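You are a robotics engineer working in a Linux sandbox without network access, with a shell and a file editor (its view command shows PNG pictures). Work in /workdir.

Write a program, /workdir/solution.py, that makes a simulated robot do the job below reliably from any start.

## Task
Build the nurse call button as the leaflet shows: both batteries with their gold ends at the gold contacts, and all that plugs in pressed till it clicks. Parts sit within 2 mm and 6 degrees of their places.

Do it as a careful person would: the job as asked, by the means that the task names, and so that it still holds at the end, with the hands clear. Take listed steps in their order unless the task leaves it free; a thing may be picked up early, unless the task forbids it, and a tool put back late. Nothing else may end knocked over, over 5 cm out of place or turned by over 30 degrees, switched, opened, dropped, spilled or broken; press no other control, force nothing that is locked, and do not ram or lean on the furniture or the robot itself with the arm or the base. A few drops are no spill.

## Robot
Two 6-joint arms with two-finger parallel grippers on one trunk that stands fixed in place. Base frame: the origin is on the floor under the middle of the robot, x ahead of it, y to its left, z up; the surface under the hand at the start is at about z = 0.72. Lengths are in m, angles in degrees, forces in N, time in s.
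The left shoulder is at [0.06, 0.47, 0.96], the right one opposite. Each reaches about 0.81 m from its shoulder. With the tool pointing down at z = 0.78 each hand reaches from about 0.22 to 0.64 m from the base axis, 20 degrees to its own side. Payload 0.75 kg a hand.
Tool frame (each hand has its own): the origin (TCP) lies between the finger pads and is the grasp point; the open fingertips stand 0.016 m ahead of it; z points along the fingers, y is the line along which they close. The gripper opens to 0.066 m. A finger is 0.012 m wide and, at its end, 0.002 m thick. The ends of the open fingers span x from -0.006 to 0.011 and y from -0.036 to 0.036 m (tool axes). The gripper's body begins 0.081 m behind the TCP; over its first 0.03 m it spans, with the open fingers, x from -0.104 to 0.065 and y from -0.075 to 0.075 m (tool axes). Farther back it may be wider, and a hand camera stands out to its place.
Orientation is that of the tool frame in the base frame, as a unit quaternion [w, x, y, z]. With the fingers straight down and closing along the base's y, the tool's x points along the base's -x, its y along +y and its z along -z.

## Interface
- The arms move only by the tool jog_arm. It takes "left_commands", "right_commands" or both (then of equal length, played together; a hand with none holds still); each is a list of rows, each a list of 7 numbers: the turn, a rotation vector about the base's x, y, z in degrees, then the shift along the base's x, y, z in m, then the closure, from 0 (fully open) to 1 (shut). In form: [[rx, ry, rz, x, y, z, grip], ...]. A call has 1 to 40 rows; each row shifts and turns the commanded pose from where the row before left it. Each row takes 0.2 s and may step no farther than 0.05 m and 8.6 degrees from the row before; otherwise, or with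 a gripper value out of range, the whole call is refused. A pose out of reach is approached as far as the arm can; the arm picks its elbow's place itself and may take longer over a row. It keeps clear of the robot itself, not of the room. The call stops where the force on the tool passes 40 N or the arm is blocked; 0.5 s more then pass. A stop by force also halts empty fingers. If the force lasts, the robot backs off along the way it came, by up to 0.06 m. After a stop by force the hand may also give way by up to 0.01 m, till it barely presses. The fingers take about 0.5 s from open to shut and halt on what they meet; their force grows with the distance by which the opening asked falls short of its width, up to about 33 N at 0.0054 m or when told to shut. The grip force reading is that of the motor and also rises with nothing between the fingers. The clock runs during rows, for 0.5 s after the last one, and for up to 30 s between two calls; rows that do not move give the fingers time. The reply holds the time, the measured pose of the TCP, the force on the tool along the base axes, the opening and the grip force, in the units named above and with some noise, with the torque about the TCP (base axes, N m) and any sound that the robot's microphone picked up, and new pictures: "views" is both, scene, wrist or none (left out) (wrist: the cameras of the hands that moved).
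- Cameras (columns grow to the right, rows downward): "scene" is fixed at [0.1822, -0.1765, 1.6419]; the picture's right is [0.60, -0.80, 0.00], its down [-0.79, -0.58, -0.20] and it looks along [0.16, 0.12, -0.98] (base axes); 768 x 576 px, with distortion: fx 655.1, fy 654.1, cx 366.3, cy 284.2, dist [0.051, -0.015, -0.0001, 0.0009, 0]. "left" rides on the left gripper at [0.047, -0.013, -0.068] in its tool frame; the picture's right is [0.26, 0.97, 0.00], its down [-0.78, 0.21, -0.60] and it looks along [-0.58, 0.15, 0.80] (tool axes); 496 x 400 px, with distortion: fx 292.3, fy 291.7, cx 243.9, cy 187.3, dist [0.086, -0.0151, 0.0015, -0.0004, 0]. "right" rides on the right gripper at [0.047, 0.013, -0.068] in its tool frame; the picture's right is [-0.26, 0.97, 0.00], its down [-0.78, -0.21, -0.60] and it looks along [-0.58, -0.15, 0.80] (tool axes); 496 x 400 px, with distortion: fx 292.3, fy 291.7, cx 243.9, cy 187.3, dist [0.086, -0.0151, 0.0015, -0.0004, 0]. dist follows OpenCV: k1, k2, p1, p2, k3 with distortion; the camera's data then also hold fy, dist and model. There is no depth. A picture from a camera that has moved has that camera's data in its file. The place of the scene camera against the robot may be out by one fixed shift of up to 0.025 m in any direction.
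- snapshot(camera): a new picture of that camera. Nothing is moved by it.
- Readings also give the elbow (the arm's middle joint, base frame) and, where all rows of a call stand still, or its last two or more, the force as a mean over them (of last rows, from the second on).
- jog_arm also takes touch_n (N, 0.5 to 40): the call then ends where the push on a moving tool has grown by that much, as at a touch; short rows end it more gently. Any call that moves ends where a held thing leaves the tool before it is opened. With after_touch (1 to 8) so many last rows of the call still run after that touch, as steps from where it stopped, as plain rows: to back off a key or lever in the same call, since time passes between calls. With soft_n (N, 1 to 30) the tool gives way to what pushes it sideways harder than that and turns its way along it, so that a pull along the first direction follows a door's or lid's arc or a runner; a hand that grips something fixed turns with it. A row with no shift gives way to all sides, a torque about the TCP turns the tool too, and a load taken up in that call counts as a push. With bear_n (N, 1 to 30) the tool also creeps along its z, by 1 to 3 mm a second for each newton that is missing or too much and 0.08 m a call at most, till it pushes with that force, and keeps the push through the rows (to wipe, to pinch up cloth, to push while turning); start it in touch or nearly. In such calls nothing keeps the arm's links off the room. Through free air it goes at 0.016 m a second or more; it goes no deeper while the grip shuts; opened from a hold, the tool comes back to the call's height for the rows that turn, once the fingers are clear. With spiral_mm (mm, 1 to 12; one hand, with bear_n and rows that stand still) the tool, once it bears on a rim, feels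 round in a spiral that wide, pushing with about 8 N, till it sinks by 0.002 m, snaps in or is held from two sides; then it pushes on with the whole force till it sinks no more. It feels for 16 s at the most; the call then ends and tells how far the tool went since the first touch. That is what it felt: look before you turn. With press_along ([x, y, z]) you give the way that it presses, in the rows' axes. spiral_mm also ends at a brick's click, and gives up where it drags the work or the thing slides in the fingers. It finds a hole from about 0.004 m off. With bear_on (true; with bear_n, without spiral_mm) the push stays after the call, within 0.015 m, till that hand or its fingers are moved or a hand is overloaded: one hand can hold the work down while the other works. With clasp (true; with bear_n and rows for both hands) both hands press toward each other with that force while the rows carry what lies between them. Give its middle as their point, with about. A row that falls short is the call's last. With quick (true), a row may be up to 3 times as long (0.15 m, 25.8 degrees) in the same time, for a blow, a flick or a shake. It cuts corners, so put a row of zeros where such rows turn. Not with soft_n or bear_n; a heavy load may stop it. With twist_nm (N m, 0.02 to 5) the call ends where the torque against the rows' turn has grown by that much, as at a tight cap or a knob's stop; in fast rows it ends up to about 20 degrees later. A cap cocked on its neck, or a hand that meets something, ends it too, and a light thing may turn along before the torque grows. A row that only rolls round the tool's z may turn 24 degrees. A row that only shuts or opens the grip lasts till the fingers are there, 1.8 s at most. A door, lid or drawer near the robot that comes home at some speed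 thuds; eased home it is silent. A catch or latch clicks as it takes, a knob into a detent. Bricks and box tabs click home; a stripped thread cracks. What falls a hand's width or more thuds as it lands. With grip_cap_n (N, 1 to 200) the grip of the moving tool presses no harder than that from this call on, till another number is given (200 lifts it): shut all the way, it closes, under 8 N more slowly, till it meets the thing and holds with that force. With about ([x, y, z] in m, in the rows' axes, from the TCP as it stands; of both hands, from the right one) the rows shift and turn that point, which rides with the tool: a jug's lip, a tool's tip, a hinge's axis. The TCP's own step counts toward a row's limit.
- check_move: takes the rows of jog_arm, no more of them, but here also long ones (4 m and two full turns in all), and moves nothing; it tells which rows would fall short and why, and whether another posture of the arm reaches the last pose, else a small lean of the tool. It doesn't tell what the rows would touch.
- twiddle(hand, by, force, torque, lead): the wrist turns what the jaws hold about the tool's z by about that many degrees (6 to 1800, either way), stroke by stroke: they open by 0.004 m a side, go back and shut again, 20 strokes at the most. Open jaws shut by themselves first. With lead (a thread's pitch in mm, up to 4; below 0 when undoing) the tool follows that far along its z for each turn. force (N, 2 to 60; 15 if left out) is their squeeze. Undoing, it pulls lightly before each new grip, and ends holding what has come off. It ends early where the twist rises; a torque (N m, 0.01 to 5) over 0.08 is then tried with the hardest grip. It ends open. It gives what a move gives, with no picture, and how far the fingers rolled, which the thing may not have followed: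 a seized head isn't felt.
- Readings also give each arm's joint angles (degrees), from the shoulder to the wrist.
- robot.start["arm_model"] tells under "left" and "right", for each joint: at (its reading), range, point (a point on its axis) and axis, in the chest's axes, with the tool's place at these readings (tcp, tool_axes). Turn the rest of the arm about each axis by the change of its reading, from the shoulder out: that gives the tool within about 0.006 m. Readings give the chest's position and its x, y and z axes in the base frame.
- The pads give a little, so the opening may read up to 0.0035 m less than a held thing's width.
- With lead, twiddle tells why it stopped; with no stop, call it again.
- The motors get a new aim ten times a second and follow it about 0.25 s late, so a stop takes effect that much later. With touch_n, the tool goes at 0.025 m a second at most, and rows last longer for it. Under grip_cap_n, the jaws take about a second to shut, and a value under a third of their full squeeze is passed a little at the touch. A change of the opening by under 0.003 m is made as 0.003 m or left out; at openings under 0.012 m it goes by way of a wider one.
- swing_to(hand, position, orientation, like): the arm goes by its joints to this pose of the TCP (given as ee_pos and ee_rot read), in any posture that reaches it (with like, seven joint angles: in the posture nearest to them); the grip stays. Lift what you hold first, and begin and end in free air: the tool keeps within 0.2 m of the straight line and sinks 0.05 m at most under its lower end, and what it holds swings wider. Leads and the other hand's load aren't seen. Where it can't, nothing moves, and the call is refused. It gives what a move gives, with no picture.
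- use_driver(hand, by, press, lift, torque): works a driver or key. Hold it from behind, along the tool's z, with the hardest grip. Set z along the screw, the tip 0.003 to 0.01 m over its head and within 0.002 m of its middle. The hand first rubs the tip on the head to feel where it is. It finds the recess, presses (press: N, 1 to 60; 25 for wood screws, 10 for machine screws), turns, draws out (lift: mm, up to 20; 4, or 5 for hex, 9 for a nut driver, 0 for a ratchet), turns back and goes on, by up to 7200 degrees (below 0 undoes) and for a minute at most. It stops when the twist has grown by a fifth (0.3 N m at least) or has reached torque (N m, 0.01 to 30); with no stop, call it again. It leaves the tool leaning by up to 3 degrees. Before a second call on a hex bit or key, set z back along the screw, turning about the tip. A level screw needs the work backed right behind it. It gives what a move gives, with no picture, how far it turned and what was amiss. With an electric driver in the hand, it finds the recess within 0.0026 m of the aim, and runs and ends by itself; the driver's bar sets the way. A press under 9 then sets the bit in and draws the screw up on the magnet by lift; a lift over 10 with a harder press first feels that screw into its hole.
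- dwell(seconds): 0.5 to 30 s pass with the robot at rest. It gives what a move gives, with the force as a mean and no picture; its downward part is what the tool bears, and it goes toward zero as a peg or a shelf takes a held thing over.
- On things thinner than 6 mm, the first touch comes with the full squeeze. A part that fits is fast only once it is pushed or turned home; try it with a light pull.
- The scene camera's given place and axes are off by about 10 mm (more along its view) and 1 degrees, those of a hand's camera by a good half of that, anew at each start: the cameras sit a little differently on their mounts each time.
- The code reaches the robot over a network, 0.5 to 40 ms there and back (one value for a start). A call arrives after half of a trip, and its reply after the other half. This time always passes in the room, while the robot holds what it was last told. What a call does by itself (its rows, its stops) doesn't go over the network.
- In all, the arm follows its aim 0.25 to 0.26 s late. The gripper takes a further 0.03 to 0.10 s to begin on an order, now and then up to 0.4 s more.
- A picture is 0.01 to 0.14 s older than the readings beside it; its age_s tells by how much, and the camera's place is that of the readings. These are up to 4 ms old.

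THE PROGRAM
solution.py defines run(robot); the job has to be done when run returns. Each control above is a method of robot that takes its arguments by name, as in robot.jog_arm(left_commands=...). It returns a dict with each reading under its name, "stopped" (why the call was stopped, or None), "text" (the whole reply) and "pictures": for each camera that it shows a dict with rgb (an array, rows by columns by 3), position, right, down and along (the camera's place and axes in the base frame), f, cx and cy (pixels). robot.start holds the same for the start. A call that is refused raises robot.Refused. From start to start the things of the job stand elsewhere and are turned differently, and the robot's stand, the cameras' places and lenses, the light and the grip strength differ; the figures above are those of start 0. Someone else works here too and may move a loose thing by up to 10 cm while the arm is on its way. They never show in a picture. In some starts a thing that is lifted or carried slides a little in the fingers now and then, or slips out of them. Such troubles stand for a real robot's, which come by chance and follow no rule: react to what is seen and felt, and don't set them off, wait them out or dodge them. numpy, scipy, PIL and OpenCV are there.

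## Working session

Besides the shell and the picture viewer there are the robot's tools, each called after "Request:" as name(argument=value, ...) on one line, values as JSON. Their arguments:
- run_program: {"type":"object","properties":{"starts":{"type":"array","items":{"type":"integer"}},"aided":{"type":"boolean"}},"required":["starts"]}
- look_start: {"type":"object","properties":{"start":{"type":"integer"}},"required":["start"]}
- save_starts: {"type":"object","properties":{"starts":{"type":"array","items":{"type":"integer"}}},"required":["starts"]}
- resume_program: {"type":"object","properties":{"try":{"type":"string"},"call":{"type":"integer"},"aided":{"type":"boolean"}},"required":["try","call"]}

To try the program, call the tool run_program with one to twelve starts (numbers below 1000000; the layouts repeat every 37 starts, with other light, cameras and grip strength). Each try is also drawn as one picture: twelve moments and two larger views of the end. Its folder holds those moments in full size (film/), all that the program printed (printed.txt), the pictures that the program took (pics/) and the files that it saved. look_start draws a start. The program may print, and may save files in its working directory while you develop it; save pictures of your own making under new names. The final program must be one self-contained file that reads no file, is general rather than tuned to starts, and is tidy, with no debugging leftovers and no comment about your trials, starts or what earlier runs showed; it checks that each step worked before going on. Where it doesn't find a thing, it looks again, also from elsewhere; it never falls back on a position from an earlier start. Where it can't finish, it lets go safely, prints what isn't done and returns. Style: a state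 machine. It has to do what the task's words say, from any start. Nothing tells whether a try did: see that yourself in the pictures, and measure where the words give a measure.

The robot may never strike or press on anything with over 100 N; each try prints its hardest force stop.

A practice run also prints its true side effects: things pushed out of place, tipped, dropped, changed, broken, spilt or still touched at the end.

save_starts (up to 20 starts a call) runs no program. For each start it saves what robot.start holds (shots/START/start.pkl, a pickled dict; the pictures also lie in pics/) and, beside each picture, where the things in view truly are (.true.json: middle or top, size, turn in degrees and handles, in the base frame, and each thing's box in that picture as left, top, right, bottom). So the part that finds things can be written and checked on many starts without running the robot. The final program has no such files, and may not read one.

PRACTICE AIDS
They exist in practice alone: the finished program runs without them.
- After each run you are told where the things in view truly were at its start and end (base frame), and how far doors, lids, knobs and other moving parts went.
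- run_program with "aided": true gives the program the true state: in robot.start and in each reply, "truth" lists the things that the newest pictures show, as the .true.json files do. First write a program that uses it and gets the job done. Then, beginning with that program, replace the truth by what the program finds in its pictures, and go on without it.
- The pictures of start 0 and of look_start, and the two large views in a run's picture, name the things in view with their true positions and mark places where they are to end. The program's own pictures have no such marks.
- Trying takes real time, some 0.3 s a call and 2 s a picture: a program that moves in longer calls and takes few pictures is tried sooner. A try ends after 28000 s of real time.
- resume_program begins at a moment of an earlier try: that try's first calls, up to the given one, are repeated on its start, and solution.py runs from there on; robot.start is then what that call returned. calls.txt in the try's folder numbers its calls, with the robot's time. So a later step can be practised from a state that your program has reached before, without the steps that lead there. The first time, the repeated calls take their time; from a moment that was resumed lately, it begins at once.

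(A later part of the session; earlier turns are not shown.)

```bash
cd /workdir && cat src/a_base.py src/c_models.py src/d_view.py src/e_belief.py
```

```text
import functools
import itertools

import cv2
import numpy as np
from scipy.spatial.transform import Rotation

MM = 0.001
DEG = np.pi / 180
UP = np.array([0.0, 0.0, 1.0])


# ---------------------------------------------------------------- poses (4 x 4 matrices)

def pose(place=(0, 0, 0), turn=None):
    T = np.eye(4)
    T[:3, 3] = place
    if turn is not None:
        T[:3, :3] = turn
    return T


def rotation(vector):
    return cv2.Rodrigues(np.asarray(vector, float))[0]


def rot_x(angle):
    return rotation((angle, 0, 0))


def rot_y(angle):
    return rotation((0, angle, 0))


def rot_z(angle):
    return rotation((0, 0, angle))


def rotvec(R):
    return Rotation.from_matrix(R[:3, :3]).as_rotvec()


def inv(T):
    return pose(-T[:3, :3].T @ T[:3, 3], T[:3, :3].T)


def apply(T, points):
    return np.asarray(points) @ T[:3, :3].T + T[:3, 3]


def nudge(T, step):
    """T shifted by step[:3] and turned about its own origin by step[3:], in the outer frame's axes."""
    return pose(T[:3, 3] + step[:3], rotation(step[3:]) @ T[:3, :3])


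def raised(T, height):
    return pose(T[:3, 3] + UP * height, T[:3, :3])


def gap(A, B):
    """The step that nudges B onto A."""
    return np.r_[A[:3, 3] - B[:3, 3], rotvec(A[:3, :3] @ B[:3, :3].T)]


def norm(v):
    return np.linalg.norm(v, axis=-1)


def unit(v):
    return v / np.maximum(np.linalg.norm(v, axis=-1, keepdims=True), 1e-12)


def tilt(T):
    """The angle between a pose's z and the vertical."""
    return np.arccos(np.clip(T[..., 2, 2], -1, 1))


# ---------------------------------------------------------------- the things of the job
# The work board's frame lies on its top under the middle of the nest: x runs toward the battery end, y toward the
# leaflet, z up. Each part's frame lies under the middle of its foot. Sizes are in mm.

PLATE, BOARD_TOP, COVER_TOP = 5.0, 2.0, 27.0
TABLE_HEIGHT, MAT_THICKNESS = 0.72, 9.0
MAT = [box("purple", 0, -50, (-MAT_THICKNESS, 0), 580, 270),
       box("table", 0, 540, (-40, -MAT_THICKNESS), 2000, 1500, MUTE), box("grey", 0, 0, (-740, -729), 5000, 5000, MUTE),
       box("purple", 0, 0, (0, 3), 182, 70, MUTE),
       box("purple", -185, 35, (0, 8), 70, 26, MUTE),
       *[box("purple", 165, y, (0, 4), 10, 3, MUTE) for y in (-43, -27, 27, 43)]]
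LEAFLET = [Solid(BOX, "white", (0, 0, 124), (420, 3, 326), turn=rot_x(-36 * DEG))]
LEAFLET_PLACE = np.array([0, 187, 0]) * MM
# The room that the hands keep out of: the leaflet with a margin, its stand, and the wall behind.
KEEP_OUT = [Solid(BOX, "white", (0, 0, 124) + rot_x(-36 * DEG) @ (0, 88, 0), (480, 200, 350), turn=rot_x(-36 * DEG)),
            box("white", 0, 280, (-10, 800), 3000, 400)]


def back_solids():
    solids = [box("white", 0, 0, (PLATE - 0.6, PLATE - 0.3), 170, 58)]
    for y in (-12, 12):
        solids += [disc("white", x, y, (PLATE, 10), 8, MUTE) for x in (-73, 15)]
        solids.append(box("white", -29, y, (PLATE, 10), 8, 8, MUTE))
    solids += [disc("white", x, 12, (PLATE, 16), 3.6, MUTE) for x in (-73, 15)]
    solids += [box("white", x, y, (PLATE, 11), 8, 3, MUTE) for x in (-78, 78) for y in (-24, 24)]
    for y in (-12.5, 12.5):
        solids.append(box("black", 53, y, (PLATE, 9.3), 39.7, 9.7))
        solids += [box("white", x, y, (9.3, 9.4), length, width) for x, length, width in
                   ((46.5, 6, 1.6), (59, 6, 1.6), (59, 1.6, 6))]
        solids += [box("black", x, y + side * 8.95, (PLATE, 16.3), 5.6, 2.8) for x in (38, 68) for side in (-1, 1)]
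        solids.append(box("gold", 80.2, y, (PLATE, 20.1), 2.4, 10))
        solids.append(box("grey", 25.8, y, (PLATE, 20.1), 2.4, 10, MUTE))
    return solids


def board_solids():
    top = BOARD_TOP
    post, ink = (top, top + 6), (top, top + 0.01)
    return [box("green", 0, 0, (0, top), 100, 36),
            *[disc("hole", x, 12, (top, top + 0.05), 4.6) for x in (-44, 44)],
            disc("gold", -35, 0, post, 5, MUTE), disc("white", -35, 0, ink, 15, DRAWN),
            disc("gold", -11, 0, post, 7, MUTE), disc("white", -11, 0, ink, 18, DRAWN),
            box("gold", 17, 0, post, 6, 6, MUTE), box("white", 17, 0, ink, 16, 16, DRAWN),
            box("gold", 40.5, -5, post, 4, 12, MUTE), box("white", 40.5, -5, ink, 14, 24, DRAWN)]


def rod(colour, x, diameter):
    return Solid(CYLINDER, colour, ((x[0] + x[1]) / 2, 0, 0), (diameter, diameter, x[1] - x[0]), turn=rot_y(90 * DEG))


BACK, BOARD = back_solids(), board_solids()
LAMP = [disc("white", 0, 0, (0, 10), 13), dome("cream", 10.2, 4, 8.3), disc("hole", 0, 0, (-0.05, 0), 6.5)]
BUZZER = [disc("glossy", 0, 0, (0, 12), 16), disc("grey", 0, 0, (12, 12.05), 2.8)]
SWITCH = [box("blue", 0, 0, (0, 11), 14, 14), disc("black", 0, 0, (11, 13.7), 6.3)]
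RADIO = [box("grey", 0, 0, (0, 12), 12, 20, SHINY)]
BATTERY = [rod("blue", (-25, 10.1), 13.8), rod("gold", (10.1, 25), 13.8)]
COVER = [box("white", 0, 0, (0, COVER_TOP - 0.7), 170, 57.7),
         disc("hole", -12, 0, (COVER_TOP - 2.4, COVER_TOP), 24.5, HOLLOW),
         disc("hole", -64.4, 0, (COVER_TOP - 2.4, COVER_TOP), 12.1, HOLLOW)]
LENS = [disc("red", 0, 0, (0, 5.4), 12), disc("red", 0, 0, (5.4, 13.9), 18), dome("red", 13.9, 3.1, 17.9)]
KEY = [disc("orange", 0, 0, (0, 6.8), 22.6), disc("orange", 0, 0, (6.8, 15.3), 36), dome("orange", 15.3, 1.7, 35.9)]


# ---------------------------------------------------------------- the hand, in its tool frame

WIDEST = 0.066
FINGERTIP = np.array([3.5, 0, 16]) * MM
FINGER_SECTIONS = np.array([  # z; x from, to; y from, to beyond half the opening
    (16, -1.5, 8.45, -0.08, 1.57), (-14, -12.2, 14.5, 2.9, 14.8), (-56, -28, 33, 6.5, 30)])
HAND_BODY = [box("black", -4, 0, (-108, -75), 52, 150, MUTE), box("black", -78, 0, (-135, -86), 50, 50, MUTE),
             box("black", 52, 0, (-92, -64), 28, 52, MUTE), box("black", 0, 0, (-250, -115), 75, 85, MUTE)]
HAND_BOUNDS = [box("black", 2.5, 0, (0, 16), 17, 72), box("black", -19.5, 0, (-111, -81), 169, 150)]

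# The robot's own platform, in the base frame: the hands must keep ahead of it or above it.
PLATFORM_FRONT, PLATFORM_TOP = 0.178, 0.872
PLATFORM = [box("grey", -30, 0, (780, 855), 400, 1200, MUTE)]


def finger_solids(opening):
    solids = []
    for side in (-1, 1):
        for k, style in enumerate((PLAIN, MUTE)):
            corners = [(section[1 + i], side * (opening / MM / 2 + section[3 + j]), section[0])
                       for i in (0, 1) for j in (0, 1) for section in FINGER_SECTIONS[k:k + 2]]
            solids.append(wedge("black", np.array(corners), style))
    return solids


# ---------------------------------------------------------------- pictures and fitting shapes to them

class View:
    """One picture with its lens, the camera's pose as best known, and what the fingers hide."""

    def __init__(self, picture):
        self.rgb = np.asarray(picture["rgb"])[..., :3].astype(np.float32)
        self.height, self.width = self.rgb.shape[:2]
        self.focal = np.array([picture["f"], picture.get("fy", picture["f"])])
        self.centre = np.array([picture["cx"], picture["cy"]])
        self.lens = np.array(picture.get("dist", np.zeros(5)), float)
        axes = np.array([picture["right"], picture["down"], picture["along"]]).T
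        self.read = pose(picture["position"], Rotation.from_matrix(axes).as_matrix())
        self.camera = self.read
        self.hidden = np.zeros((self.height, self.width), np.uint8)

    def project(self, points, camera=None):
        p = apply(inv(self.camera if camera is None else camera), points)
        x, y = np.moveaxis(np.clip(p[..., :2] / np.maximum(p[..., 2:], 1e-4), -1.6, 1.6), -1, 0)
        k1, k2, p1, p2 = self.lens[:4]
        r = x * x + y * y
        radial = 1 + k1 * r + k2 * r * r
        bent = (x * radial + 2 * p1 * x * y + p2 * (r + 2 * x * x), y * radial + p1 * (r + 2 * y * y) + 2 * p2 * x * y)
        return np.stack(bent, -1) * self.focal + self.centre

    def rays(self, pixels):
        K = np.array([[self.focal[0], 0, self.centre[0]], [0, self.focal[1], self.centre[1]], [0, 0, 1]])
        flat = cv2.undistortPoints(np.asarray(pixels, float).reshape(-1, 1, 2), K, self.lens)[:, 0]
        return unit(np.c_[flat, np.ones(len(flat))]) @ self.camera[:3, :3].T

    def shows(self, pixels, margin=2):
        u, v = np.moveaxis(np.rint(pixels).astype(int), -1, 0)
        inside = (u >= margin) & (u < self.width - margin) & (v >= margin) & (v < self.height - margin)
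        return inside & (self.hidden[np.clip(v, 0, self.height - 1), np.clip(u, 0, self.width - 1)] == 0)

    def sample(self, pixels, image=None):
        image = self.rgb if image is None else image
        return cv2.remap(image, pixels.astype(np.float32), None, cv2.INTER_LINEAR, borderMode=cv2.BORDER_REPLICATE)

    def sees(self, points, bodies, margin=8):
        """Which of the points lie in the picture with nothing before them."""
        ways = points - self.camera[:3, 3]
        clear = cast(bodies, self.camera[:3, 3], unit(ways))[0] > norm(ways) - 3 * MM
        return clear & (ways @ self.camera[:3, 2] > 0) & self.shows(self.project(points), margin)

    def render(self, bodies):
        """Every second pixel of every second row: where it is, and the point and the paint that it should show."""
        pixels = np.stack(np.meshgrid(np.arange(0.5, self.width, 2), np.arange(0.5, self.height, 2)), -1)
        rays, shape = self.rays(pixels), pixels.shape[:2]
        depth, paint, _ = cast(bodies, self.camera[:3, 3], rays)
        return pixels, (self.camera[:3, 3] + rays * np.minimum(depth, 9)[:, None]).reshape(*shape, 3), paint.reshape(shape)

    def hide(self, bodies):
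        met = (self.render(bodies)[2] >= 0).astype(np.uint8)
        self.hidden = cv2.dilate(cv2.resize(met, (self.width, self.height)), np.ones((7, 7)))

    def read_colours(self, bodies, purple):
        """Rates how unlike each paint each pixel is, from 0 to 1. The light is taken from the work board, whose tint
        is returned (`purple` where too little of it shows); work board and table are matched patch by patch."""
        pixels, points, paint = self.render(bodies)
        tint = tints(self.rgb)
        small, near = self.sample(pixels, tint), self.shows(pixels) & (norm(points - self.camera[:3, 3]) < 0.5)
        grounds = [cv2.erode((near & (paint == k)).astype(np.uint8), np.ones((3, 3))) > 0 for k in range(2)]
        if grounds[0].sum() > 2000:
            purple = np.median(small[grounds[0]], 0)
        grain, tint, small = (1.5 / np.exp(tint[..., 0])) ** 2, tint - purple, small - purple
        window = (int(0.035 * self.focal[0] / max(self.camera[2, 3] - TABLE_HEIGHT, 0.1)),) * 2
        self.unlike = np.zeros((len(TINTS), self.height, self.width), np.float32)
        for k, (dark, bright, *chroma) in enumerate(TINTS):
            usual, width = np.array(chroma[::2]), np.array(chroma[1::2])
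            if k < 2:
                weight = (grounds[k] & (norm((small[..., 1:] - usual) / width) < (3, 6)[k])).astype(np.float32)
                shift = cv2.blur((small[..., 1:] - usual) * weight[..., None], window) / (cv2.blur(weight, window) + 0.005)[..., None]
                usual = usual + cv2.resize(shift, (self.width, self.height))
            off = ((tint[..., 1:] - usual) ** 2 / (width ** 2 + grain[..., None])).sum(2)
            off += ((tint[..., 0] - np.clip(tint[..., 0], dark, bright)) / 0.2) ** 2
            self.unlike[k] = np.minimum(off / 10, 1)
        return purple

    def evidence(self, pixels, behind):
        """How much these pixels speak for each paint, from -1 to 1, against the paints expected `behind`."""
        u, v = np.moveaxis(np.rint(pixels).astype(int), -1, 0)
        u, v = np.clip(u, 0, self.width - 1), np.clip(v, 0, self.height - 1)
        unlike = self.unlike[:, v, u]
        return (np.minimum(unlike[:2].min(0), self.unlike[behind, v, u]) - unlike) * self.shows(pixels, 0)


class Edges:
    """Where the targets' outlines should show: points, picture normals and the colour step along each normal."""

    def __init__(self, view, targets, others, spacing):
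        eye = view.camera[:3, 3]
        found = [np.zeros((0, 9))]
        for solids, T in targets:
            for number, solid in enumerate(solids):
                if solid.style != MUTE:
                    frame = T @ solid.frame
                    far = max(norm(frame[:3, 3] - eye), 0.07)
                    p, t = outline(solid, apply(inv(T), eye), spacing * far / view.focal[0])
                    found.append(np.c_[apply(frame, p * solid.half), unit(t * solid.half) @ frame[:3, :3].T,
                                       np.tile((solid.paint, solid.style, number), (len(p), 1))])
        found = np.vstack(found)
        found = found[view.shows(view.project(found[:, :3]), 4) & ((found[:, :3] - eye) @ view.camera[:3, 2] > 0.02)]
        X, tangent, (own, style, number) = found[:, :3], found[:, 3:6], found[:, 6:].astype(int).T
        ray, far = unit(X - eye), norm(X - eye)
        across = unit(np.cross(ray, tangent)) / view.focal[0] * np.where(style == DRAWN, 2, 1.2)[:, None]
        depth, paint, _ = cast(targets + others, eye, unit(np.vstack([ray - across, ray + across])))
        depth, paint = depth.reshape(2, -1), paint.reshape(2, -1)
        keep = (depth.max(0) > far - np.where(style == HOLLOW, 9, 1.5) * MM) & (depth.min(0) < far + 4 * MM)
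        keep &= (paint >= 0).all(0) & (norm(np.cross(ray, tangent)) > 0.25)
        keep &= np.where(style == DRAWN, paint[0] == paint[1],
                         (paint == own).any(0) & ((paint[0] != paint[1]) | (style == SHINY)))
        step = LOG_COLOUR[np.where(style == DRAWN, own, paint[1])] - LOG_COLOUR[paint[0]]
        outward = np.where(style == DRAWN, 0, np.sign(depth[1].clip(0, 9) - depth[0].clip(0, 9)))
        self.points, self.step, self.style, self.solid = X[keep], step[keep], style[keep], number[keep]
        self.outward = (outward * (paint[0] != paint[1]))[keep]
        self.pixels = view.project(self.points)
        normal = unit(view.project(self.points + 1e-4 * tangent[keep]) - self.pixels)[:, ::-1] * (1, -1)
        beside = view.project(self.points + 0.1 * across[keep]) - self.pixels
        self.normals = normal * np.sign((normal * beside).sum(1))[:, None]

    def search(self, view, reach):
        """Looks along each normal for the expected step or line; returns its offset in pixels and its strength."""
        k = 2 if reach <= 6 else 1
        offsets = np.arange(-reach - 3, reach + 3.01, 1 / k)
        line = self.pixels[:, None] + offsets[:, None] * self.normals[:, None]
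        drawn, shiny = (self.style == DRAWN)[:, None], (self.style == SHINY)[:, None]
        side = (self.normals[:, ::-1] * (1, -1) * np.where(shiny, 1.5, 0.7))[:, None]
        strips = np.array([view.sample(line + side * step) for step in range(-2, 3)])
        profile = strips.mean(0)
        logs = np.log(profile + 12)
        weight = self.step - 0.6 * self.step.mean(1, keepdims=True)
        weight /= np.maximum((weight * self.step).sum(1, keepdims=True), 0.04)
        level = (logs * weight[:, None]).sum(2)
        ridge = level - np.maximum(np.roll(level, 2 * k, 1), np.roll(level, -2 * k, 1))
        rise = np.where(drawn, ridge, np.roll(level, -k, 1) - np.roll(level, k, 1))
        along = norm(np.log((strips[3] + strips[4] + 24) / (strips[0] + strips[1] + 24)))
        contrast = 2.4 * norm(np.roll(logs, -k, 1) - np.roll(logs, k, 1)) - 1.2 * along - 0.03
        rise = np.where(shiny, np.minimum(contrast, 0.8), np.minimum(rise, 1.5))
        rise[~view.shows(line, 0) | (np.abs(offsets) > reach)] = 0
        best = np.argmax(rise * (1 - 0.5 * (offsets / (reach + 1)) ** 2), 1)
        best = np.clip(best, 3 * k, len(offsets) - 1 - 3 * k)
        rows = np.arange(len(best))
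        near = best[:, None] + np.arange(-2 * k, 2 * k + 1)
        colours = profile[rows[:, None], near]
        slope = (np.diff(colours, axis=1) * unit(colours[:, -1] - colours[:, 0])[:, None]).sum(2)
        bright = (colours[:, 1:] + colours[:, :-1]).sum(2)
        peak = np.where(drawn, bright - bright.min(1, keepdims=True), slope)
        peak = np.maximum(peak - 0.4 * peak.max(1, keepdims=True), 0) + 1e-9
        return (peak * (offsets[near][:, 1:] - 0.5 / k)).sum(1) / peak.sum(1), rise[rows, best]


class Fit:
    """A fitted frame and what the picture alone says of it, rated by how strong the edge is at each expected point
    and by how many pixels it misses that point."""

    def __init__(self, frame, information=np.zeros((6, 6)), strengths=np.zeros(0), misses=np.zeros(0)):
        self.frame, self.information = frame, information
        self.agreement = (np.clip((strengths - 0.08) / 0.15, 0, 1) * (2.5 * np.exp(-(misses / 1.2) ** 2) - 1) - 0.5).sum()
        strengths = strengths * (np.abs(misses) < 1.2)
        self.found, self.expected = int((strengths > 0.15).sum()), len(strengths)
        self.support = self.found / max(self.expected, 1)
        self.merit = np.minimum(strengths, 0.7).sum() * self.support + 1e-6 * self.expected


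def fit(view, solids, others, frame, prior, reaches=(5, 3, 2), spacing=3.0, start=None):
    """Moves the solids' frame until their edges meet the picture's.

    `prior` is the information matrix that ties the frame to where it was; the search begins at `start`. A seventh
    unknown takes up how much blur swells or shrinks the whole outline.
    """
    current = frame if start is None else start
    tie = np.diag(np.full(7, 1 / 0.2 ** 2))
    tie[:6, :6] = prior
    for reach in reaches:
        edges = Edges(view, [(solids, current)], others, spacing)
        X = edges.points
        if len(X) < 8:
            return Fit(current)
        offset, strength = edges.search(view, reach)
        pull = ((view.project(X + 1e-5 * np.eye(3)[:, None]) - edges.pixels) * edges.normals).sum(2).T / 1e-5
        J = np.c_[pull, np.cross(X - current[:3, 3], pull), edges.outward]
        trust = np.clip((strength - 0.08) / 0.25, 0, 1) / (0.5 ** 2 * max(1, len(X) / 40))
        away, change = np.r_[gap(current, frame), 0], np.zeros(7)
        for scale in np.geomspace(reach * 1.2, max(0.8, reach * 0.25), 6):
            weight = trust / (1 + ((offset - J @ change) / scale) ** 2) ** 2
            H = (J.T * weight) @ J
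            change = np.linalg.solve(H + tie, J.T @ (weight * offset) - tie @ away)
        current = nudge(current, change[:6])
    information = H[:6, :6] - np.outer(H[6, :6], H[6, :6]) / (H[6, 6] + tie[6, 6])
    return Fit(current, information, strength, offset - J @ change)


def spread(shift, turn):
    """The covariance of independent errors: shifts in mm and turns in degrees, one or three of each."""
    return np.diag(np.r_[np.ones(3) * shift * MM, np.ones(3) * turn * DEG] ** 2)


def tints(rgb):
    """Each pixel's brightness, red against green, and blue against yellow, as logarithms."""
    mix = np.array([[1 / 3, 1 / 3, 1 / 3], [1, -1, 0], [-0.5, -0.5, 1]], np.float32)
    return np.log(cv2.GaussianBlur(rgb, (0, 0), 0.8) + 4) @ mix.T


# ---------------------------------------------------------------- what is known, and how well

def moved(value, step):
    return nudge(value, step) if value.ndim == 2 else value + step


class Belief:
    """An extended Kalman filter over poses and joint errors, six numbers to a key."""

    def __init__(self):
        self.value, self.slot, self.cov = {}, {}, np.zeros((0, 0))

    def linearise(self, function, keys):
        """The pose that `function` gives now, and how it depends on the keys."""
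        base, H = function(), np.zeros((6, len(self.cov)))
        for key in keys:
            kept = self.value[key]
            for i, step in enumerate(1e-5 * np.eye(6)):
                self.value[key] = moved(kept, step)
                H[:, self.slot[key].start + i] = gap(function(), base) / 1e-5
            self.value[key] = kept
        return base, H

    def define(self, key, function, keys, noise):
        """Makes `key` what `function` gives from `keys`, with new errors of covariance `noise`."""
        if key not in self.slot:
            self.slot[key] = slice(len(self.cov), len(self.cov) + 6)
            self.cov = np.pad(self.cov, (0, 6))
        self.value[key], H = self.linearise(function, keys)
        slot, cross = self.slot[key], H @ self.cov
        self.cov[slot], self.cov[:, slot] = cross, cross.T
        self.cov[slot, slot] = cross @ H.T + noise

    def loosen(self, key, noise):
        self.cov[self.slot[key], self.slot[key]] += noise

    def fade(self, key, keep, sigma):
        """Lets an error that comes and goes forget all but the share `keep` of itself."""
        slot = self.slot[key]
        self.value[key] = self.value[key] * keep
        self.cov[slot] *= keep[:, None]
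        self.cov[:, slot] *= keep
        self.loosen(key, np.diag((1 - keep ** 2) * sigma ** 2))

    def doubt(self, H, step, prior):
        """Widens the covariance along the errors that would explain a surprising measured `step`."""
        errors = self.cov @ H.T @ prior @ step
        self.cov += np.outer(errors, errors)

    def update(self, H, information, pull, floor):
        """Takes in a measurement in information form, trusted no better than the covariance `floor`."""
        soften = np.linalg.inv(np.eye(6) + information @ floor)
        information, pull = soften @ information, soften @ pull
        cross = self.cov @ H.T
        gain = cross @ np.linalg.inv(np.eye(6) + information @ H @ cross)
        step = gain @ pull
        self.cov -= gain @ information @ cross.T
        self.cov = (self.cov + self.cov.T) / 2
        for key, slot in self.slot.items():
            self.value[key] = moved(self.value[key], step[slot])
```

```bash
cd /workdir && cat src/f_arm.py; cat t2.py; cat sm.py tl.py har.py
```

```text
# ---------------------------------------------------------------- the arms

UPPER_ARM, FOREARM, HAND = np.array([0.05955, 0, 0.3]), 0.3, 0.1998
DOWN = np.diag([-1.0, 1.0, -1.0])
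JOINT_LOW, JOINT_HIGH = np.array([[-150, -60, 24, -125, 16, -168], [150, 67, 165, 125, 120, 168]]) * DEG
JOINT_SPARE = np.array([5, 1.3, 3, 10, 2, 2]) * DEG
JOINT_ERROR = np.array([0.9, 0.5, 0.5, 2.3, 1.0, 3.2]) * DEG
JOINT_SLACK = np.array([0.06, 0.05, 0.05, 0.2, 0.2, 0.2]) * DEG
STIFFNESS = np.array([43, 265, 227, 10, 37, 10.0])
LEARNING = np.array([0.5, 0.4, 0.15, 0.1, 0.05, 0.1])
JOINT_SETS = np.array([(1, 1, 0, 0, 1, 0), (1, 1, 0, 1, 1, 1), (1, 1, 1, 1, 1, 1)])
LEAST_STEP = np.array([0.03, 0.05, 0.1, 0.2, 0.3, 0.3]) * DEG


class Trouble(Exception):
    """A step that did not work out; the job decides how to go on."""


class Slip(Trouble):
    """The held part has left the fingers."""


def arm_pose(shoulder, q, jacobian=False):
    turns = [rot_z(q[0])]
    for rot, angle in zip((rot_y, rot_y, rot_z, rot_y, rot_z), q[1:]):
        turns.append(turns[-1] @ rot(angle))
    elbow = shoulder + turns[1] @ UPPER_ARM
    wrist = elbow + turns[2][:, 2] * FOREARM
    T = pose(wrist + turns[5][:, 2] * HAND, turns[5])
    if not jacobian:
        return T
    axes = np.array([turn[:, k] for turn, k in zip(turns, (2, 1, 1, 2, 1, 2))])
    return np.c_[np.cross(axes, T[:3, 3] - np.array([shoulder, shoulder, elbow, wrist, wrist, wrist])), axes].T


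def arm_joints(shoulder, T):
    """The elbow-up joint angles for one tool pose or a stack of them; the arm is stretched where it falls short."""
    R = T[..., :3, :3]
    x, y, z = np.moveaxis(T[..., :3, 3] - R[..., 2] * HAND - shoulder, -1, 0)
    upper, crank = norm(UPPER_ARM), np.arctan2(UPPER_ARM[0], UPPER_ARM[2])
    bend = np.arccos(np.clip((x * x + y * y + z * z - upper ** 2 - FOREARM ** 2) / (2 * upper * FOREARM), -1, 1))
    waist = np.arctan2(y, x)
    lift = np.arctan2(np.hypot(x, y), z) - np.arctan2(FOREARM * np.sin(bend), upper + FOREARM * np.cos(bend))
    c, s, cp, sp = np.cos(waist), np.sin(waist), np.cos(lift + bend), np.sin(lift + bend)
    M = np.stack([np.stack(row, -1) for row in ((c * cp, s * cp, -sp), (-s, c, 0 * c), (c * sp, s * sp, cp))], -2) @ R
    return np.stack([waist, lift - crank, bend + crank, np.arctan2(M[..., 1, 2], M[..., 0, 2]),
                     np.arccos(np.clip(M[..., 2, 2], -1, 1)), np.arctan2(M[..., 2, 1], -M[..., 2, 0])], -1)


def sag(q):
    """How far each joint's command must lie from it to bear the arm's weight."""
    upper, fore = np.sin(q[1] + 0.196), np.sin(q[1] + q[2])
    return np.array([0, 0.4 - 0.44 * upper - 1.48 * fore, -0.5 * fore, 0, 0, 0]) * DEG


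def friction(q):
    """How much farther it must lie to make the joint move."""
    return np.array([0.25, 0.31 + 0.55 * abs(np.sin(q[1] + 0.196)), 0.33, 0.14, 0.14, 0.25]) * DEG


class Arm:
    """One arm: where its tool and camera truly are, and moves that make up for its soft, sticky joints."""

    def __init__(self, rig, side):
        self.rig, self.side, self.belief = rig, side, rig.belief
        start = rig.robot.start
        self.shoulder = start["chest position"] + start["arm_model"][side]["point"][1] @ np.array(start["chest axes"])
        self.keys = [(side, name) for name in ("stand", "errors", "slack", "mount")]
        self.stand, self.errors, self.slack, self.mount = self.keys
        self.belief.define(self.stand, lambda: pose(self.shoulder), [], spread((2.5, 2, 1.5), (0.2, 0.25, 0.1)))
        self.belief.define(self.errors, lambda: np.zeros(6), [], np.diag(JOINT_ERROR ** 2))
        self.belief.define(self.slack, lambda: np.zeros(6), [], np.diag(JOINT_SLACK ** 2))
        self.joints = None
        self.read(start)
        mount = inv(self.reading) @ View(start["pictures"][side]).read
        self.belief.define(self.mount, lambda: mount, [], spread((4.5, 4.5, 6), 0.5))
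        self.command, self.anchored = self.reading, False
        self.opening, self.held = WIDEST, None
        self.drag, self.lead = np.zeros(6), np.zeros((2, 6))
        self.berth, self.calibrations = 4 * MM, 0
        self.purple = np.array([4.36, 0.01, 0.49], np.float32)

    def read(self, reply):
        w, x, y, z = reply[self.side + "_ee_rot"]
        self.reading = pose(reply[self.side + "_ee_pos"], Rotation.from_quat((x, y, z, w)).as_matrix())
        joints = arm_joints(self.shoulder, self.reading)
        if self.joints is not None:
            self.belief.fade(self.slack, np.exp(-np.abs(joints - self.joints) / (12 * DEG)), JOINT_SLACK)
        self.joints, self.gap = joints, reply[self.side + "_finger_gap"]

    def error(self):
        return self.belief.value[self.errors] + self.belief.value[self.slack]

    def tool(self, joints=None):
        """Where the tool truly is, or would be at other joint readings."""
        return self.belief.value[self.stand] @ arm_pose(0, (self.joints if joints is None else joints) + self.error())

    def camera(self):
        return self.tool() @ self.belief.value[self.mount]

    def solve(self, T):
        """The joint readings at which the tool truly has the pose T."""
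        return arm_joints(0, inv(self.belief.value[self.stand]) @ T) - self.error()

    def reach(self, T):
        """The same, kept within the joints' ranges."""
        return np.clip(self.solve(T), JOINT_LOW - JOINT_SPARE, JOINT_HIGH + JOINT_SPARE)

    def anchor(self, T):
        """Swings to a pose in free air, which also tells exactly what the arm is commanded to do."""
        q = self.reach(T) + sag(self.reach(T))
        command = arm_pose(self.shoulder, q)
        x, y, z, w = Rotation.from_matrix(command[:3, :3]).as_quat()
        like = q / DEG * ((-1, 1, 1, -1, 1, -1) if self.side == "left" else 1)
        reply = self.rig.call("swing_to", hand=self.side, position=command[:3, 3].tolist(),
                              orientation=np.array([w, x, y, z]).tolist(), like=np.insert(like, 2, 0).tolist())
        self.command, self.anchored, self.drag = command, True, np.zeros(6)
        self.heed(reply)

    def heed(self, reply):
        """Raises what went wrong in a move; what the arm is commanded to do is then known only roughly."""
        short = "out of reach" in reply["text"]
        if not short and not reply["stopped"]:
            return
        self.command = arm_pose(self.shoulder, self.joints + sag(self.joints))
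        self.anchored, self.drag = False, np.zeros(6)
        if "robot's body" in reply["text"]:
            self.berth += 2 * MM
        if "left the tool" in (reply["stopped"] or ""):
            raise Slip(f"the part slipped out of the {self.side} hand")
        raise Trouble(f"the {self.side} arm " + ("fell short" if short else "was stopped"))

    def send(self, commands, openings=None):
        """Plays joint commands as rows, split where a step would be too long."""
        rows, q = [], arm_joints(self.shoulder, self.command)
        for k, target in enumerate(commands):
            self.opening = self.opening if openings is None else openings[k]
            closure = float(np.clip(1 - self.opening / WIDEST, 0, 1))
            for n in range(1, 99):
                poses = [self.command] + [arm_pose(self.shoulder, q + (target - q) * (i + 1) / n) for i in range(n)]
                steps = np.array([gap(b, a) for a, b in zip(poses, poses[1:])])
                if norm(steps[:, :3]).max() < 0.045 and norm(steps[:, 3:]).max() < 8.3 * DEG:
                    break
            rows += [[*(step[3:] / DEG).tolist(), *step[:3].tolist(), closure] for step in steps]
            self.command, q = poses[-1], target
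        for first in range(0, len(rows), 40):
            self.heed(self.rig.call("jog_arm", views="none", **{self.side + "_commands": rows[first:first + 40]}))

    def drive(self, q, push=0):
        """The command that brings the joints to q against weight and friction, and pushes down with `push` newtons."""
        lead = friction(q) + np.where(self.drag > 0, *self.lead)
        return q + sag(q) + lead * self.drag - arm_pose(self.shoulder, q, True)[2] * push / STIFFNESS

    def follow(self, path, rest=1):
        """Moves through a list of joint readings."""
        commands, last = [], self.joints
        for q in path:
            self.drag = np.clip(self.drag + (q - last) / (0.1 * DEG), -1, 1)
            commands.append(self.drive(q))
            last = q
        self.send(commands + commands[-1:] * rest)

    def line(self, T, step=0.012):
        """Joint readings along the straight way to the pose T."""
        here = self.tool()
        way = gap(T, here)
        n = int(max(norm(way[:3]) / step, norm(way[3:]) / (6 * DEG))) + 1
        return [self.reach(nudge(here, way * (k + 1) / n)) for k in range(n)]

    def move(self, T, step=0.012):
        self.follow(self.line(T, step))

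    def rise(self, height):
        self.move(raised(self.tool(), height), 0.006)

    def correct(self, T):
        """One small step toward the pose T; returns the joint readings aimed at. The arm aims its elbow and its
        rolls coarsely, so they are left at rest where the other joints will do."""
        here, weights = self.tool(), 1 / np.r_[np.full(3, 0.1 * MM), np.full(3, 0.9 * DEG)]
        miss = gap(T @ pose(FINGERTIP), here @ pose(FINGERTIP)) * weights
        J = arm_pose(self.shoulder, self.joints + self.error(), True)
        J[:3] += np.cross(J[3:].T, here[:3, :3] @ FINGERTIP).T
        for used in JOINT_SETS:
            A = J * weights[:, None] * used
            step = np.linalg.solve(A.T @ A + np.eye(6) / (10 * DEG) ** 2, A.T @ miss)
            if norm(A @ step - miss) < 1:
                break
        goal = np.clip(self.joints + step, JOINT_LOW - JOINT_SPARE, JOINT_HIGH + JOINT_SPARE)
        self.drag = np.where(np.abs(step) > LEAST_STEP, np.sign(step), 0)
        self.send([self.drive(goal)] * 2)
        return goal

    def settle(self, T, tolerance, tries=8):
        """Corrects until the fingertips are where the pose T puts them, learning each joint's friction in either
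        direction on the way; returns the miss that is left."""
        lead = self.lead
        for attempt in range(tries + 1):
            miss = apply(T - self.tool(), FINGERTIP)
            near = norm(miss * (1, 1, 0.5)) < tolerance * (1 + attempt / 6)
            if attempt == tries or near and norm(gap(T, self.tool())[3:]) < 1.2 * DEG:
                break
            lesson = (self.correct(T) - self.joints) * LEARNING * np.array([self.drag > 0, -1.0 * (self.drag < 0)])
            self.lead = np.clip(self.lead + np.clip(lesson, -0.2 * DEG, 0.2 * DEG), -0.4 * DEG, 0.5 * DEG)
        if norm(miss) > 2.5 * MM:
            self.lead = lead
        return miss

    def press(self, T, forces, enough):
        """Goes down to the pose T and pushes on, harder step by step and keeping the wrist from bending, until
        `enough(heights)` for the fingertips' heights over T so far; then takes the force off. Returns the heights."""
        bend, heights = np.zeros(6), []
        try:
            self.correct(T)
            for force in forces:
                heights.append(apply(self.tool() - T, FINGERTIP)[2])
                if enough(heights):
                    break
                off = self.tool()[:3, 3] - T[:3, 3]
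                level = pose(T[:3, 3] + np.r_[np.clip(off[:2], -1.5 * MM, 1.5 * MM), off[2]], T[:3, :3])
                bend[3:] = np.clip(bend + 0.6 * (self.reach(level) - self.joints), -3 * DEG, 3 * DEG)[3:]
                self.drag = np.sign(self.reach(raised(level, -MM)) - self.reach(level)) * (1, 1, 1, 0, 0, 0)
                command = self.drive(self.reach(raised(level, -MM)), force) + bend
                command = np.clip(command, JOINT_LOW - 2 * JOINT_SPARE, JOINT_HIGH + 2 * JOINT_SPARE)
                self.send([(command + arm_joints(self.shoulder, self.command)) / 2] + [command] * 3)
        except Slip:
            raise
        except Trouble:
            pass
        self.drag = np.zeros(6)
        self.send([self.drive(self.joints, 2)] * 2)
        return heights

    def grip(self, opening, pace=0.0032):
        steps = np.linspace(self.opening, opening, max(int(abs(opening - self.opening) / pace), 1) + 1)[1:]
        self.send([arm_joints(self.shoulder, self.command)] * (len(steps) + 1), [*steps, opening])


class Rig:
    """The robot: passes calls on, keeps both arms' readings and counts the clicks that it hears."""

    def __init__(self, robot):
        self.robot, self.belief, self.clicks = robot, Belief(), 0
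        self.arms = [Arm(self, side) for side in ("left", "right")]

    def call(self, control, **arguments):
        try:
            reply = getattr(self.robot, control)(**arguments)
        except self.robot.Refused as refusal:
            raise Trouble(f"{control} was refused: {refusal}") from refusal
        for arm in self.arms:
            if arm.side + "_ee_pos" in reply:
                arm.read(reply)
        self.clicks += any(word in str(reply.get("heard")) for word in ("snap", "click"))
        return reply
exec(open('dev.py').read())
from truth import truth
NAMES={'circuit board':'circuit board','round buzzer':'buzzer','signal lamp':'lamp','radio module':'radio','push switch':'switch','battery cell':'battery','call unit cover':'cover','lamp lens':'lens','round call key':'key'}
class R: pass
def setup(s):
    r=R(); r.start=pickle.load(open(f'shots/{s}/start.pkl','rb')); job=Job(r); sc=job.scene; T=truth(s); b=[t for t in T if 'back' in t['name']][0]
    U=pose((*b['centre'][:2],.729),rot_z(b['yaw']*DEG)); sc.begin(U)
    for t in T:
        if 'leaflet' in t['name']: sc.leaflet.place=pose(apply(inv(U),t['centre'])*(1,1,0))
        if t['name'] in NAMES:
            p=[p for p in sc.parts if p.name==NAMES[t['name']] and not p.known][0]; tl=t['tilt'] if p.name!='battery' else 0
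            sc.put(p,pose(t['centre'],rot_z(t['yaw']*DEG)@rot_y(tl*DEG))@pose(-p.centre),spread(1,1)); p.flat=tl%90<3
            if p.name=='radio' and tl>45:
                C=[pose(t['centre'],rot_z((t['yaw']+k)*DEG)@rot_y(tl*DEG))@pose(-p.centre) for k in (0,90)]
                sc.put(p,max(C,key=lambda T:distances([(MAT[:1],U)],apply(T,p.points)).min()),spread(1,1))
    return job
def story(pl):
    if not pl.steps: return '--'
    o=[]
    for k in range(len(pl.steps)):
        tb,h,p=pl.steps[k]
        if tb.choice[h,p] is None: o.append('held'); continue
        arm,g,T,play=pl.step(k); a=norm(rotvec(play))/DEG
        o.append((arm.side[0] if k%2==0 else '>')+'%d'%round(lean(T@g.tool@play)/DEG)+('~%d'%round(a) if a>1 else '')+('t%d'%round(tilt(T)/DEG) if k%2 and tilt(T)>2*DEG else ''))
    return ''.join(o)+' %.0f'%pl.cost
if __name__=='__main__':
  for s in map(int,sys.argv[1:]):
    job=setup(s); sc=job.scene; out=[]; t0=time.time(); luck=functools.partial(job.random.exponential,0)
    for p in sc.parts:
        if p.known:
            t=time.time(); pl=Plan(sc,p,luck,2,2.5*(not p.flat)); t=time.time()-t
            if pl.cost>6 or t>4: out.append(p.name[:4]+('*' if tilt(sc.pose(p))>.1 else '')+' '+story(pl)+(' (%.0fs)'%t if t>4 else ''))
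        sc.put(p,sc.seat(p),spread(1,1)); p.seated=True
    print(s,' | '.join(out),'%.0fs'%(time.time()-t0),flush=True)
import sys,re
# compact summary of a run
for run in sys.argv[1:]:
    print('=====',run); L=open(f'runs/{run}/log.txt').read().split('\n'); line=''; push=[]
    for l in L:
        m=re.match(r'\s*(\d+) (-|==) (\w+) (circuit board|\w+) (\w+) #(\d+)',l)
        if push and 'push' not in l and '#' not in l[:12]: line+=' ['+' '.join(push)+']'; push=[]
        if m:
            st=m[3]
            if st=='next_part':
                if line: print(line)
                line=''
            elif not line: line=f'{m[1]}s #{m[6]} {m[4]}: {st[:4]}'
            elif st in('pick','press'): line+=f' {st}({m[5][0]})'
            elif st not in('decide','plan','deliver','approach','recover'): line+=' '+st[:4]
        elif 'push' in l and re.match(r'\s*\d+\s+push',l):
            v=re.findall(r'-?\d+\.\d*',l); push.append('%.1f'%float(v[2]))
        elif 'snap' in l[:30]: push.append('*')
        elif 'stopped' in l[:25] or 'out of reach' in l: push.append('STOP:'+l[8:70].strip())
        elif 'PRINT' in l: line+=' <<'+l.split('PRINT')[1].replace('Setback: ','').strip().replace('the ','')[:44]+'>>'
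        elif 'Error' in l or 'calls ' in l: line+=' '+l
    print(line)
import pickle,sys,numpy as np
run=sys.argv[1]; S,I=pickle.load(open(f'runs/{run}/shots.pkl','rb'))
for name in sys.argv[2:]:
    last=None; print(name,end=': ')
    for n,s in enumerate(S):
        t=s['truth'].get(name); b=s['truth'].get('back')
        if not t or not b: continue
        b=b[0]; a=np.radians(b['yaw']); R=np.array([[np.cos(a),np.sin(a),0],[-np.sin(a),np.cos(a),0],[0,0,1]])
        v=[(*(R@(np.array(x['centre'])-(*b['centre'][:2],.729))*1000).round().astype(int).tolist(),'t%d'%x['tilt'],'y%d'%((x['yaw']-b['yaw']+180)%360-180)) for x in t]
        if v!=last: print(f"v{n}#{s['call']}",*[' '.join(map(str,x)) for x in v],end=' | ')
        last=v
    print()
from dev import *
from cal4 import shots2
class R: pass
_jobs={}
_runs={}
def load(run):
    if run not in _runs: _runs[run]=shots2(run)
    return _runs[run]
def scene_for(run,rec):
    """A Scene as it was at a record (IDS or SHOTS entry)."""
    r=R(); r.start=pickle.load(open('shots/0/start.pkl','rb')); job=Job(r); sc=job.scene
    P=rec['poses']; sc.begin(P[0]); sc.leaflet.place=inv(P[0])@P[1]
    for i,T in P.items():
        if i>=2: sc.put(sc.things[i],T,spread(1,1))
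    for i in rec['seated']: sc.things[i].seated=True
    return job,sc
def view_for(run,job,n,local=None):
    S,I=load(run); s=S[n]; sc=job.scene; v=View(picture(s['file'])); v.n=n
    arm=v.arm=job.rig.arms[s['side']=='right']; sc.belief.value[arm.mount]=inv(s['tool'])@s['camera']
    v.local=inv(s['poses'][0])@s['camera'] if local is None else local
    v.camera=sc.pose(sc.mat)@v.local; v.fingers=finger_solids(s['gap']); tool=v.camera@inv(sc.belief.value[arm.mount])
    v.hide([(v.fingers,tool)]); v.read_colours(sc.bodies(),s['purple']); v.hide([(v.fingers,tool),(LEAFLET,sc.pose(sc.leaflet))]); v.tool=tool
    return v
def true_place(rec,sc,name):
    b=rec['truth']['back'][0]; U=pose((*b['centre'][:2],.729),rot_z(b['yaw']*DEG))
    return [(apply(sc.pose(sc.back)@inv(U),t['centre']),t['tilt'],t['yaw']-b['yaw']) for t in rec['truth'].get(name,[])]
def crop(v,c,r,size=150,draw_=None):
    px=v.project(c); w=max(int(r*v.focal[0]/norm(c-v.camera[:3,3])),8); s=size/(2*w)
    M=np.array([[s,0,size/2-s*px[0]],[0,s,size/2-s*px[1]]]); im=cv2.warpAffine(v.rgb[...,::-1],M,(size,size),flags=cv2.INTER_CUBIC)
    im=(255*(im/np.percentile(v.rgb,99.5)).clip(0,1)**.7).astype(np.uint8).copy()
    if draw_:
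        e=Edges(v,[draw_[0]],draw_[1],3)
        if len(e.points):
            o,g=e.search(v,2)
            for p,ok in zip(e.pixels,(abs(o)<1.2)&(g>.15)): q=M@np.r_[p,1]; cv2.circle(im,(int(q[0]*16),int(q[1]*16)),12,(0,255,0) if ok else (0,0,255),-1,cv2.LINE_AA,4)
    return im
def label(im,*t):
    for k,x in enumerate(t): cv2.putText(im,x,(2,11+12*k),0,.38,(0,255,255),1,cv2.LINE_AA)
    return im
def sheet(ims,cols,f='v/a.png'):
    ims=list(ims); ims+= [0*ims[0]]*(-len(ims)%cols)
    if os.path.exists(f): os.remove(f)
    cv2.imwrite(f,np.vstack([np.hstack(ims[i:i+cols]) for i in range(0,len(ims),cols)]))
RUNS=sorted(r for r in os.listdir('runs') if r>='012')
```

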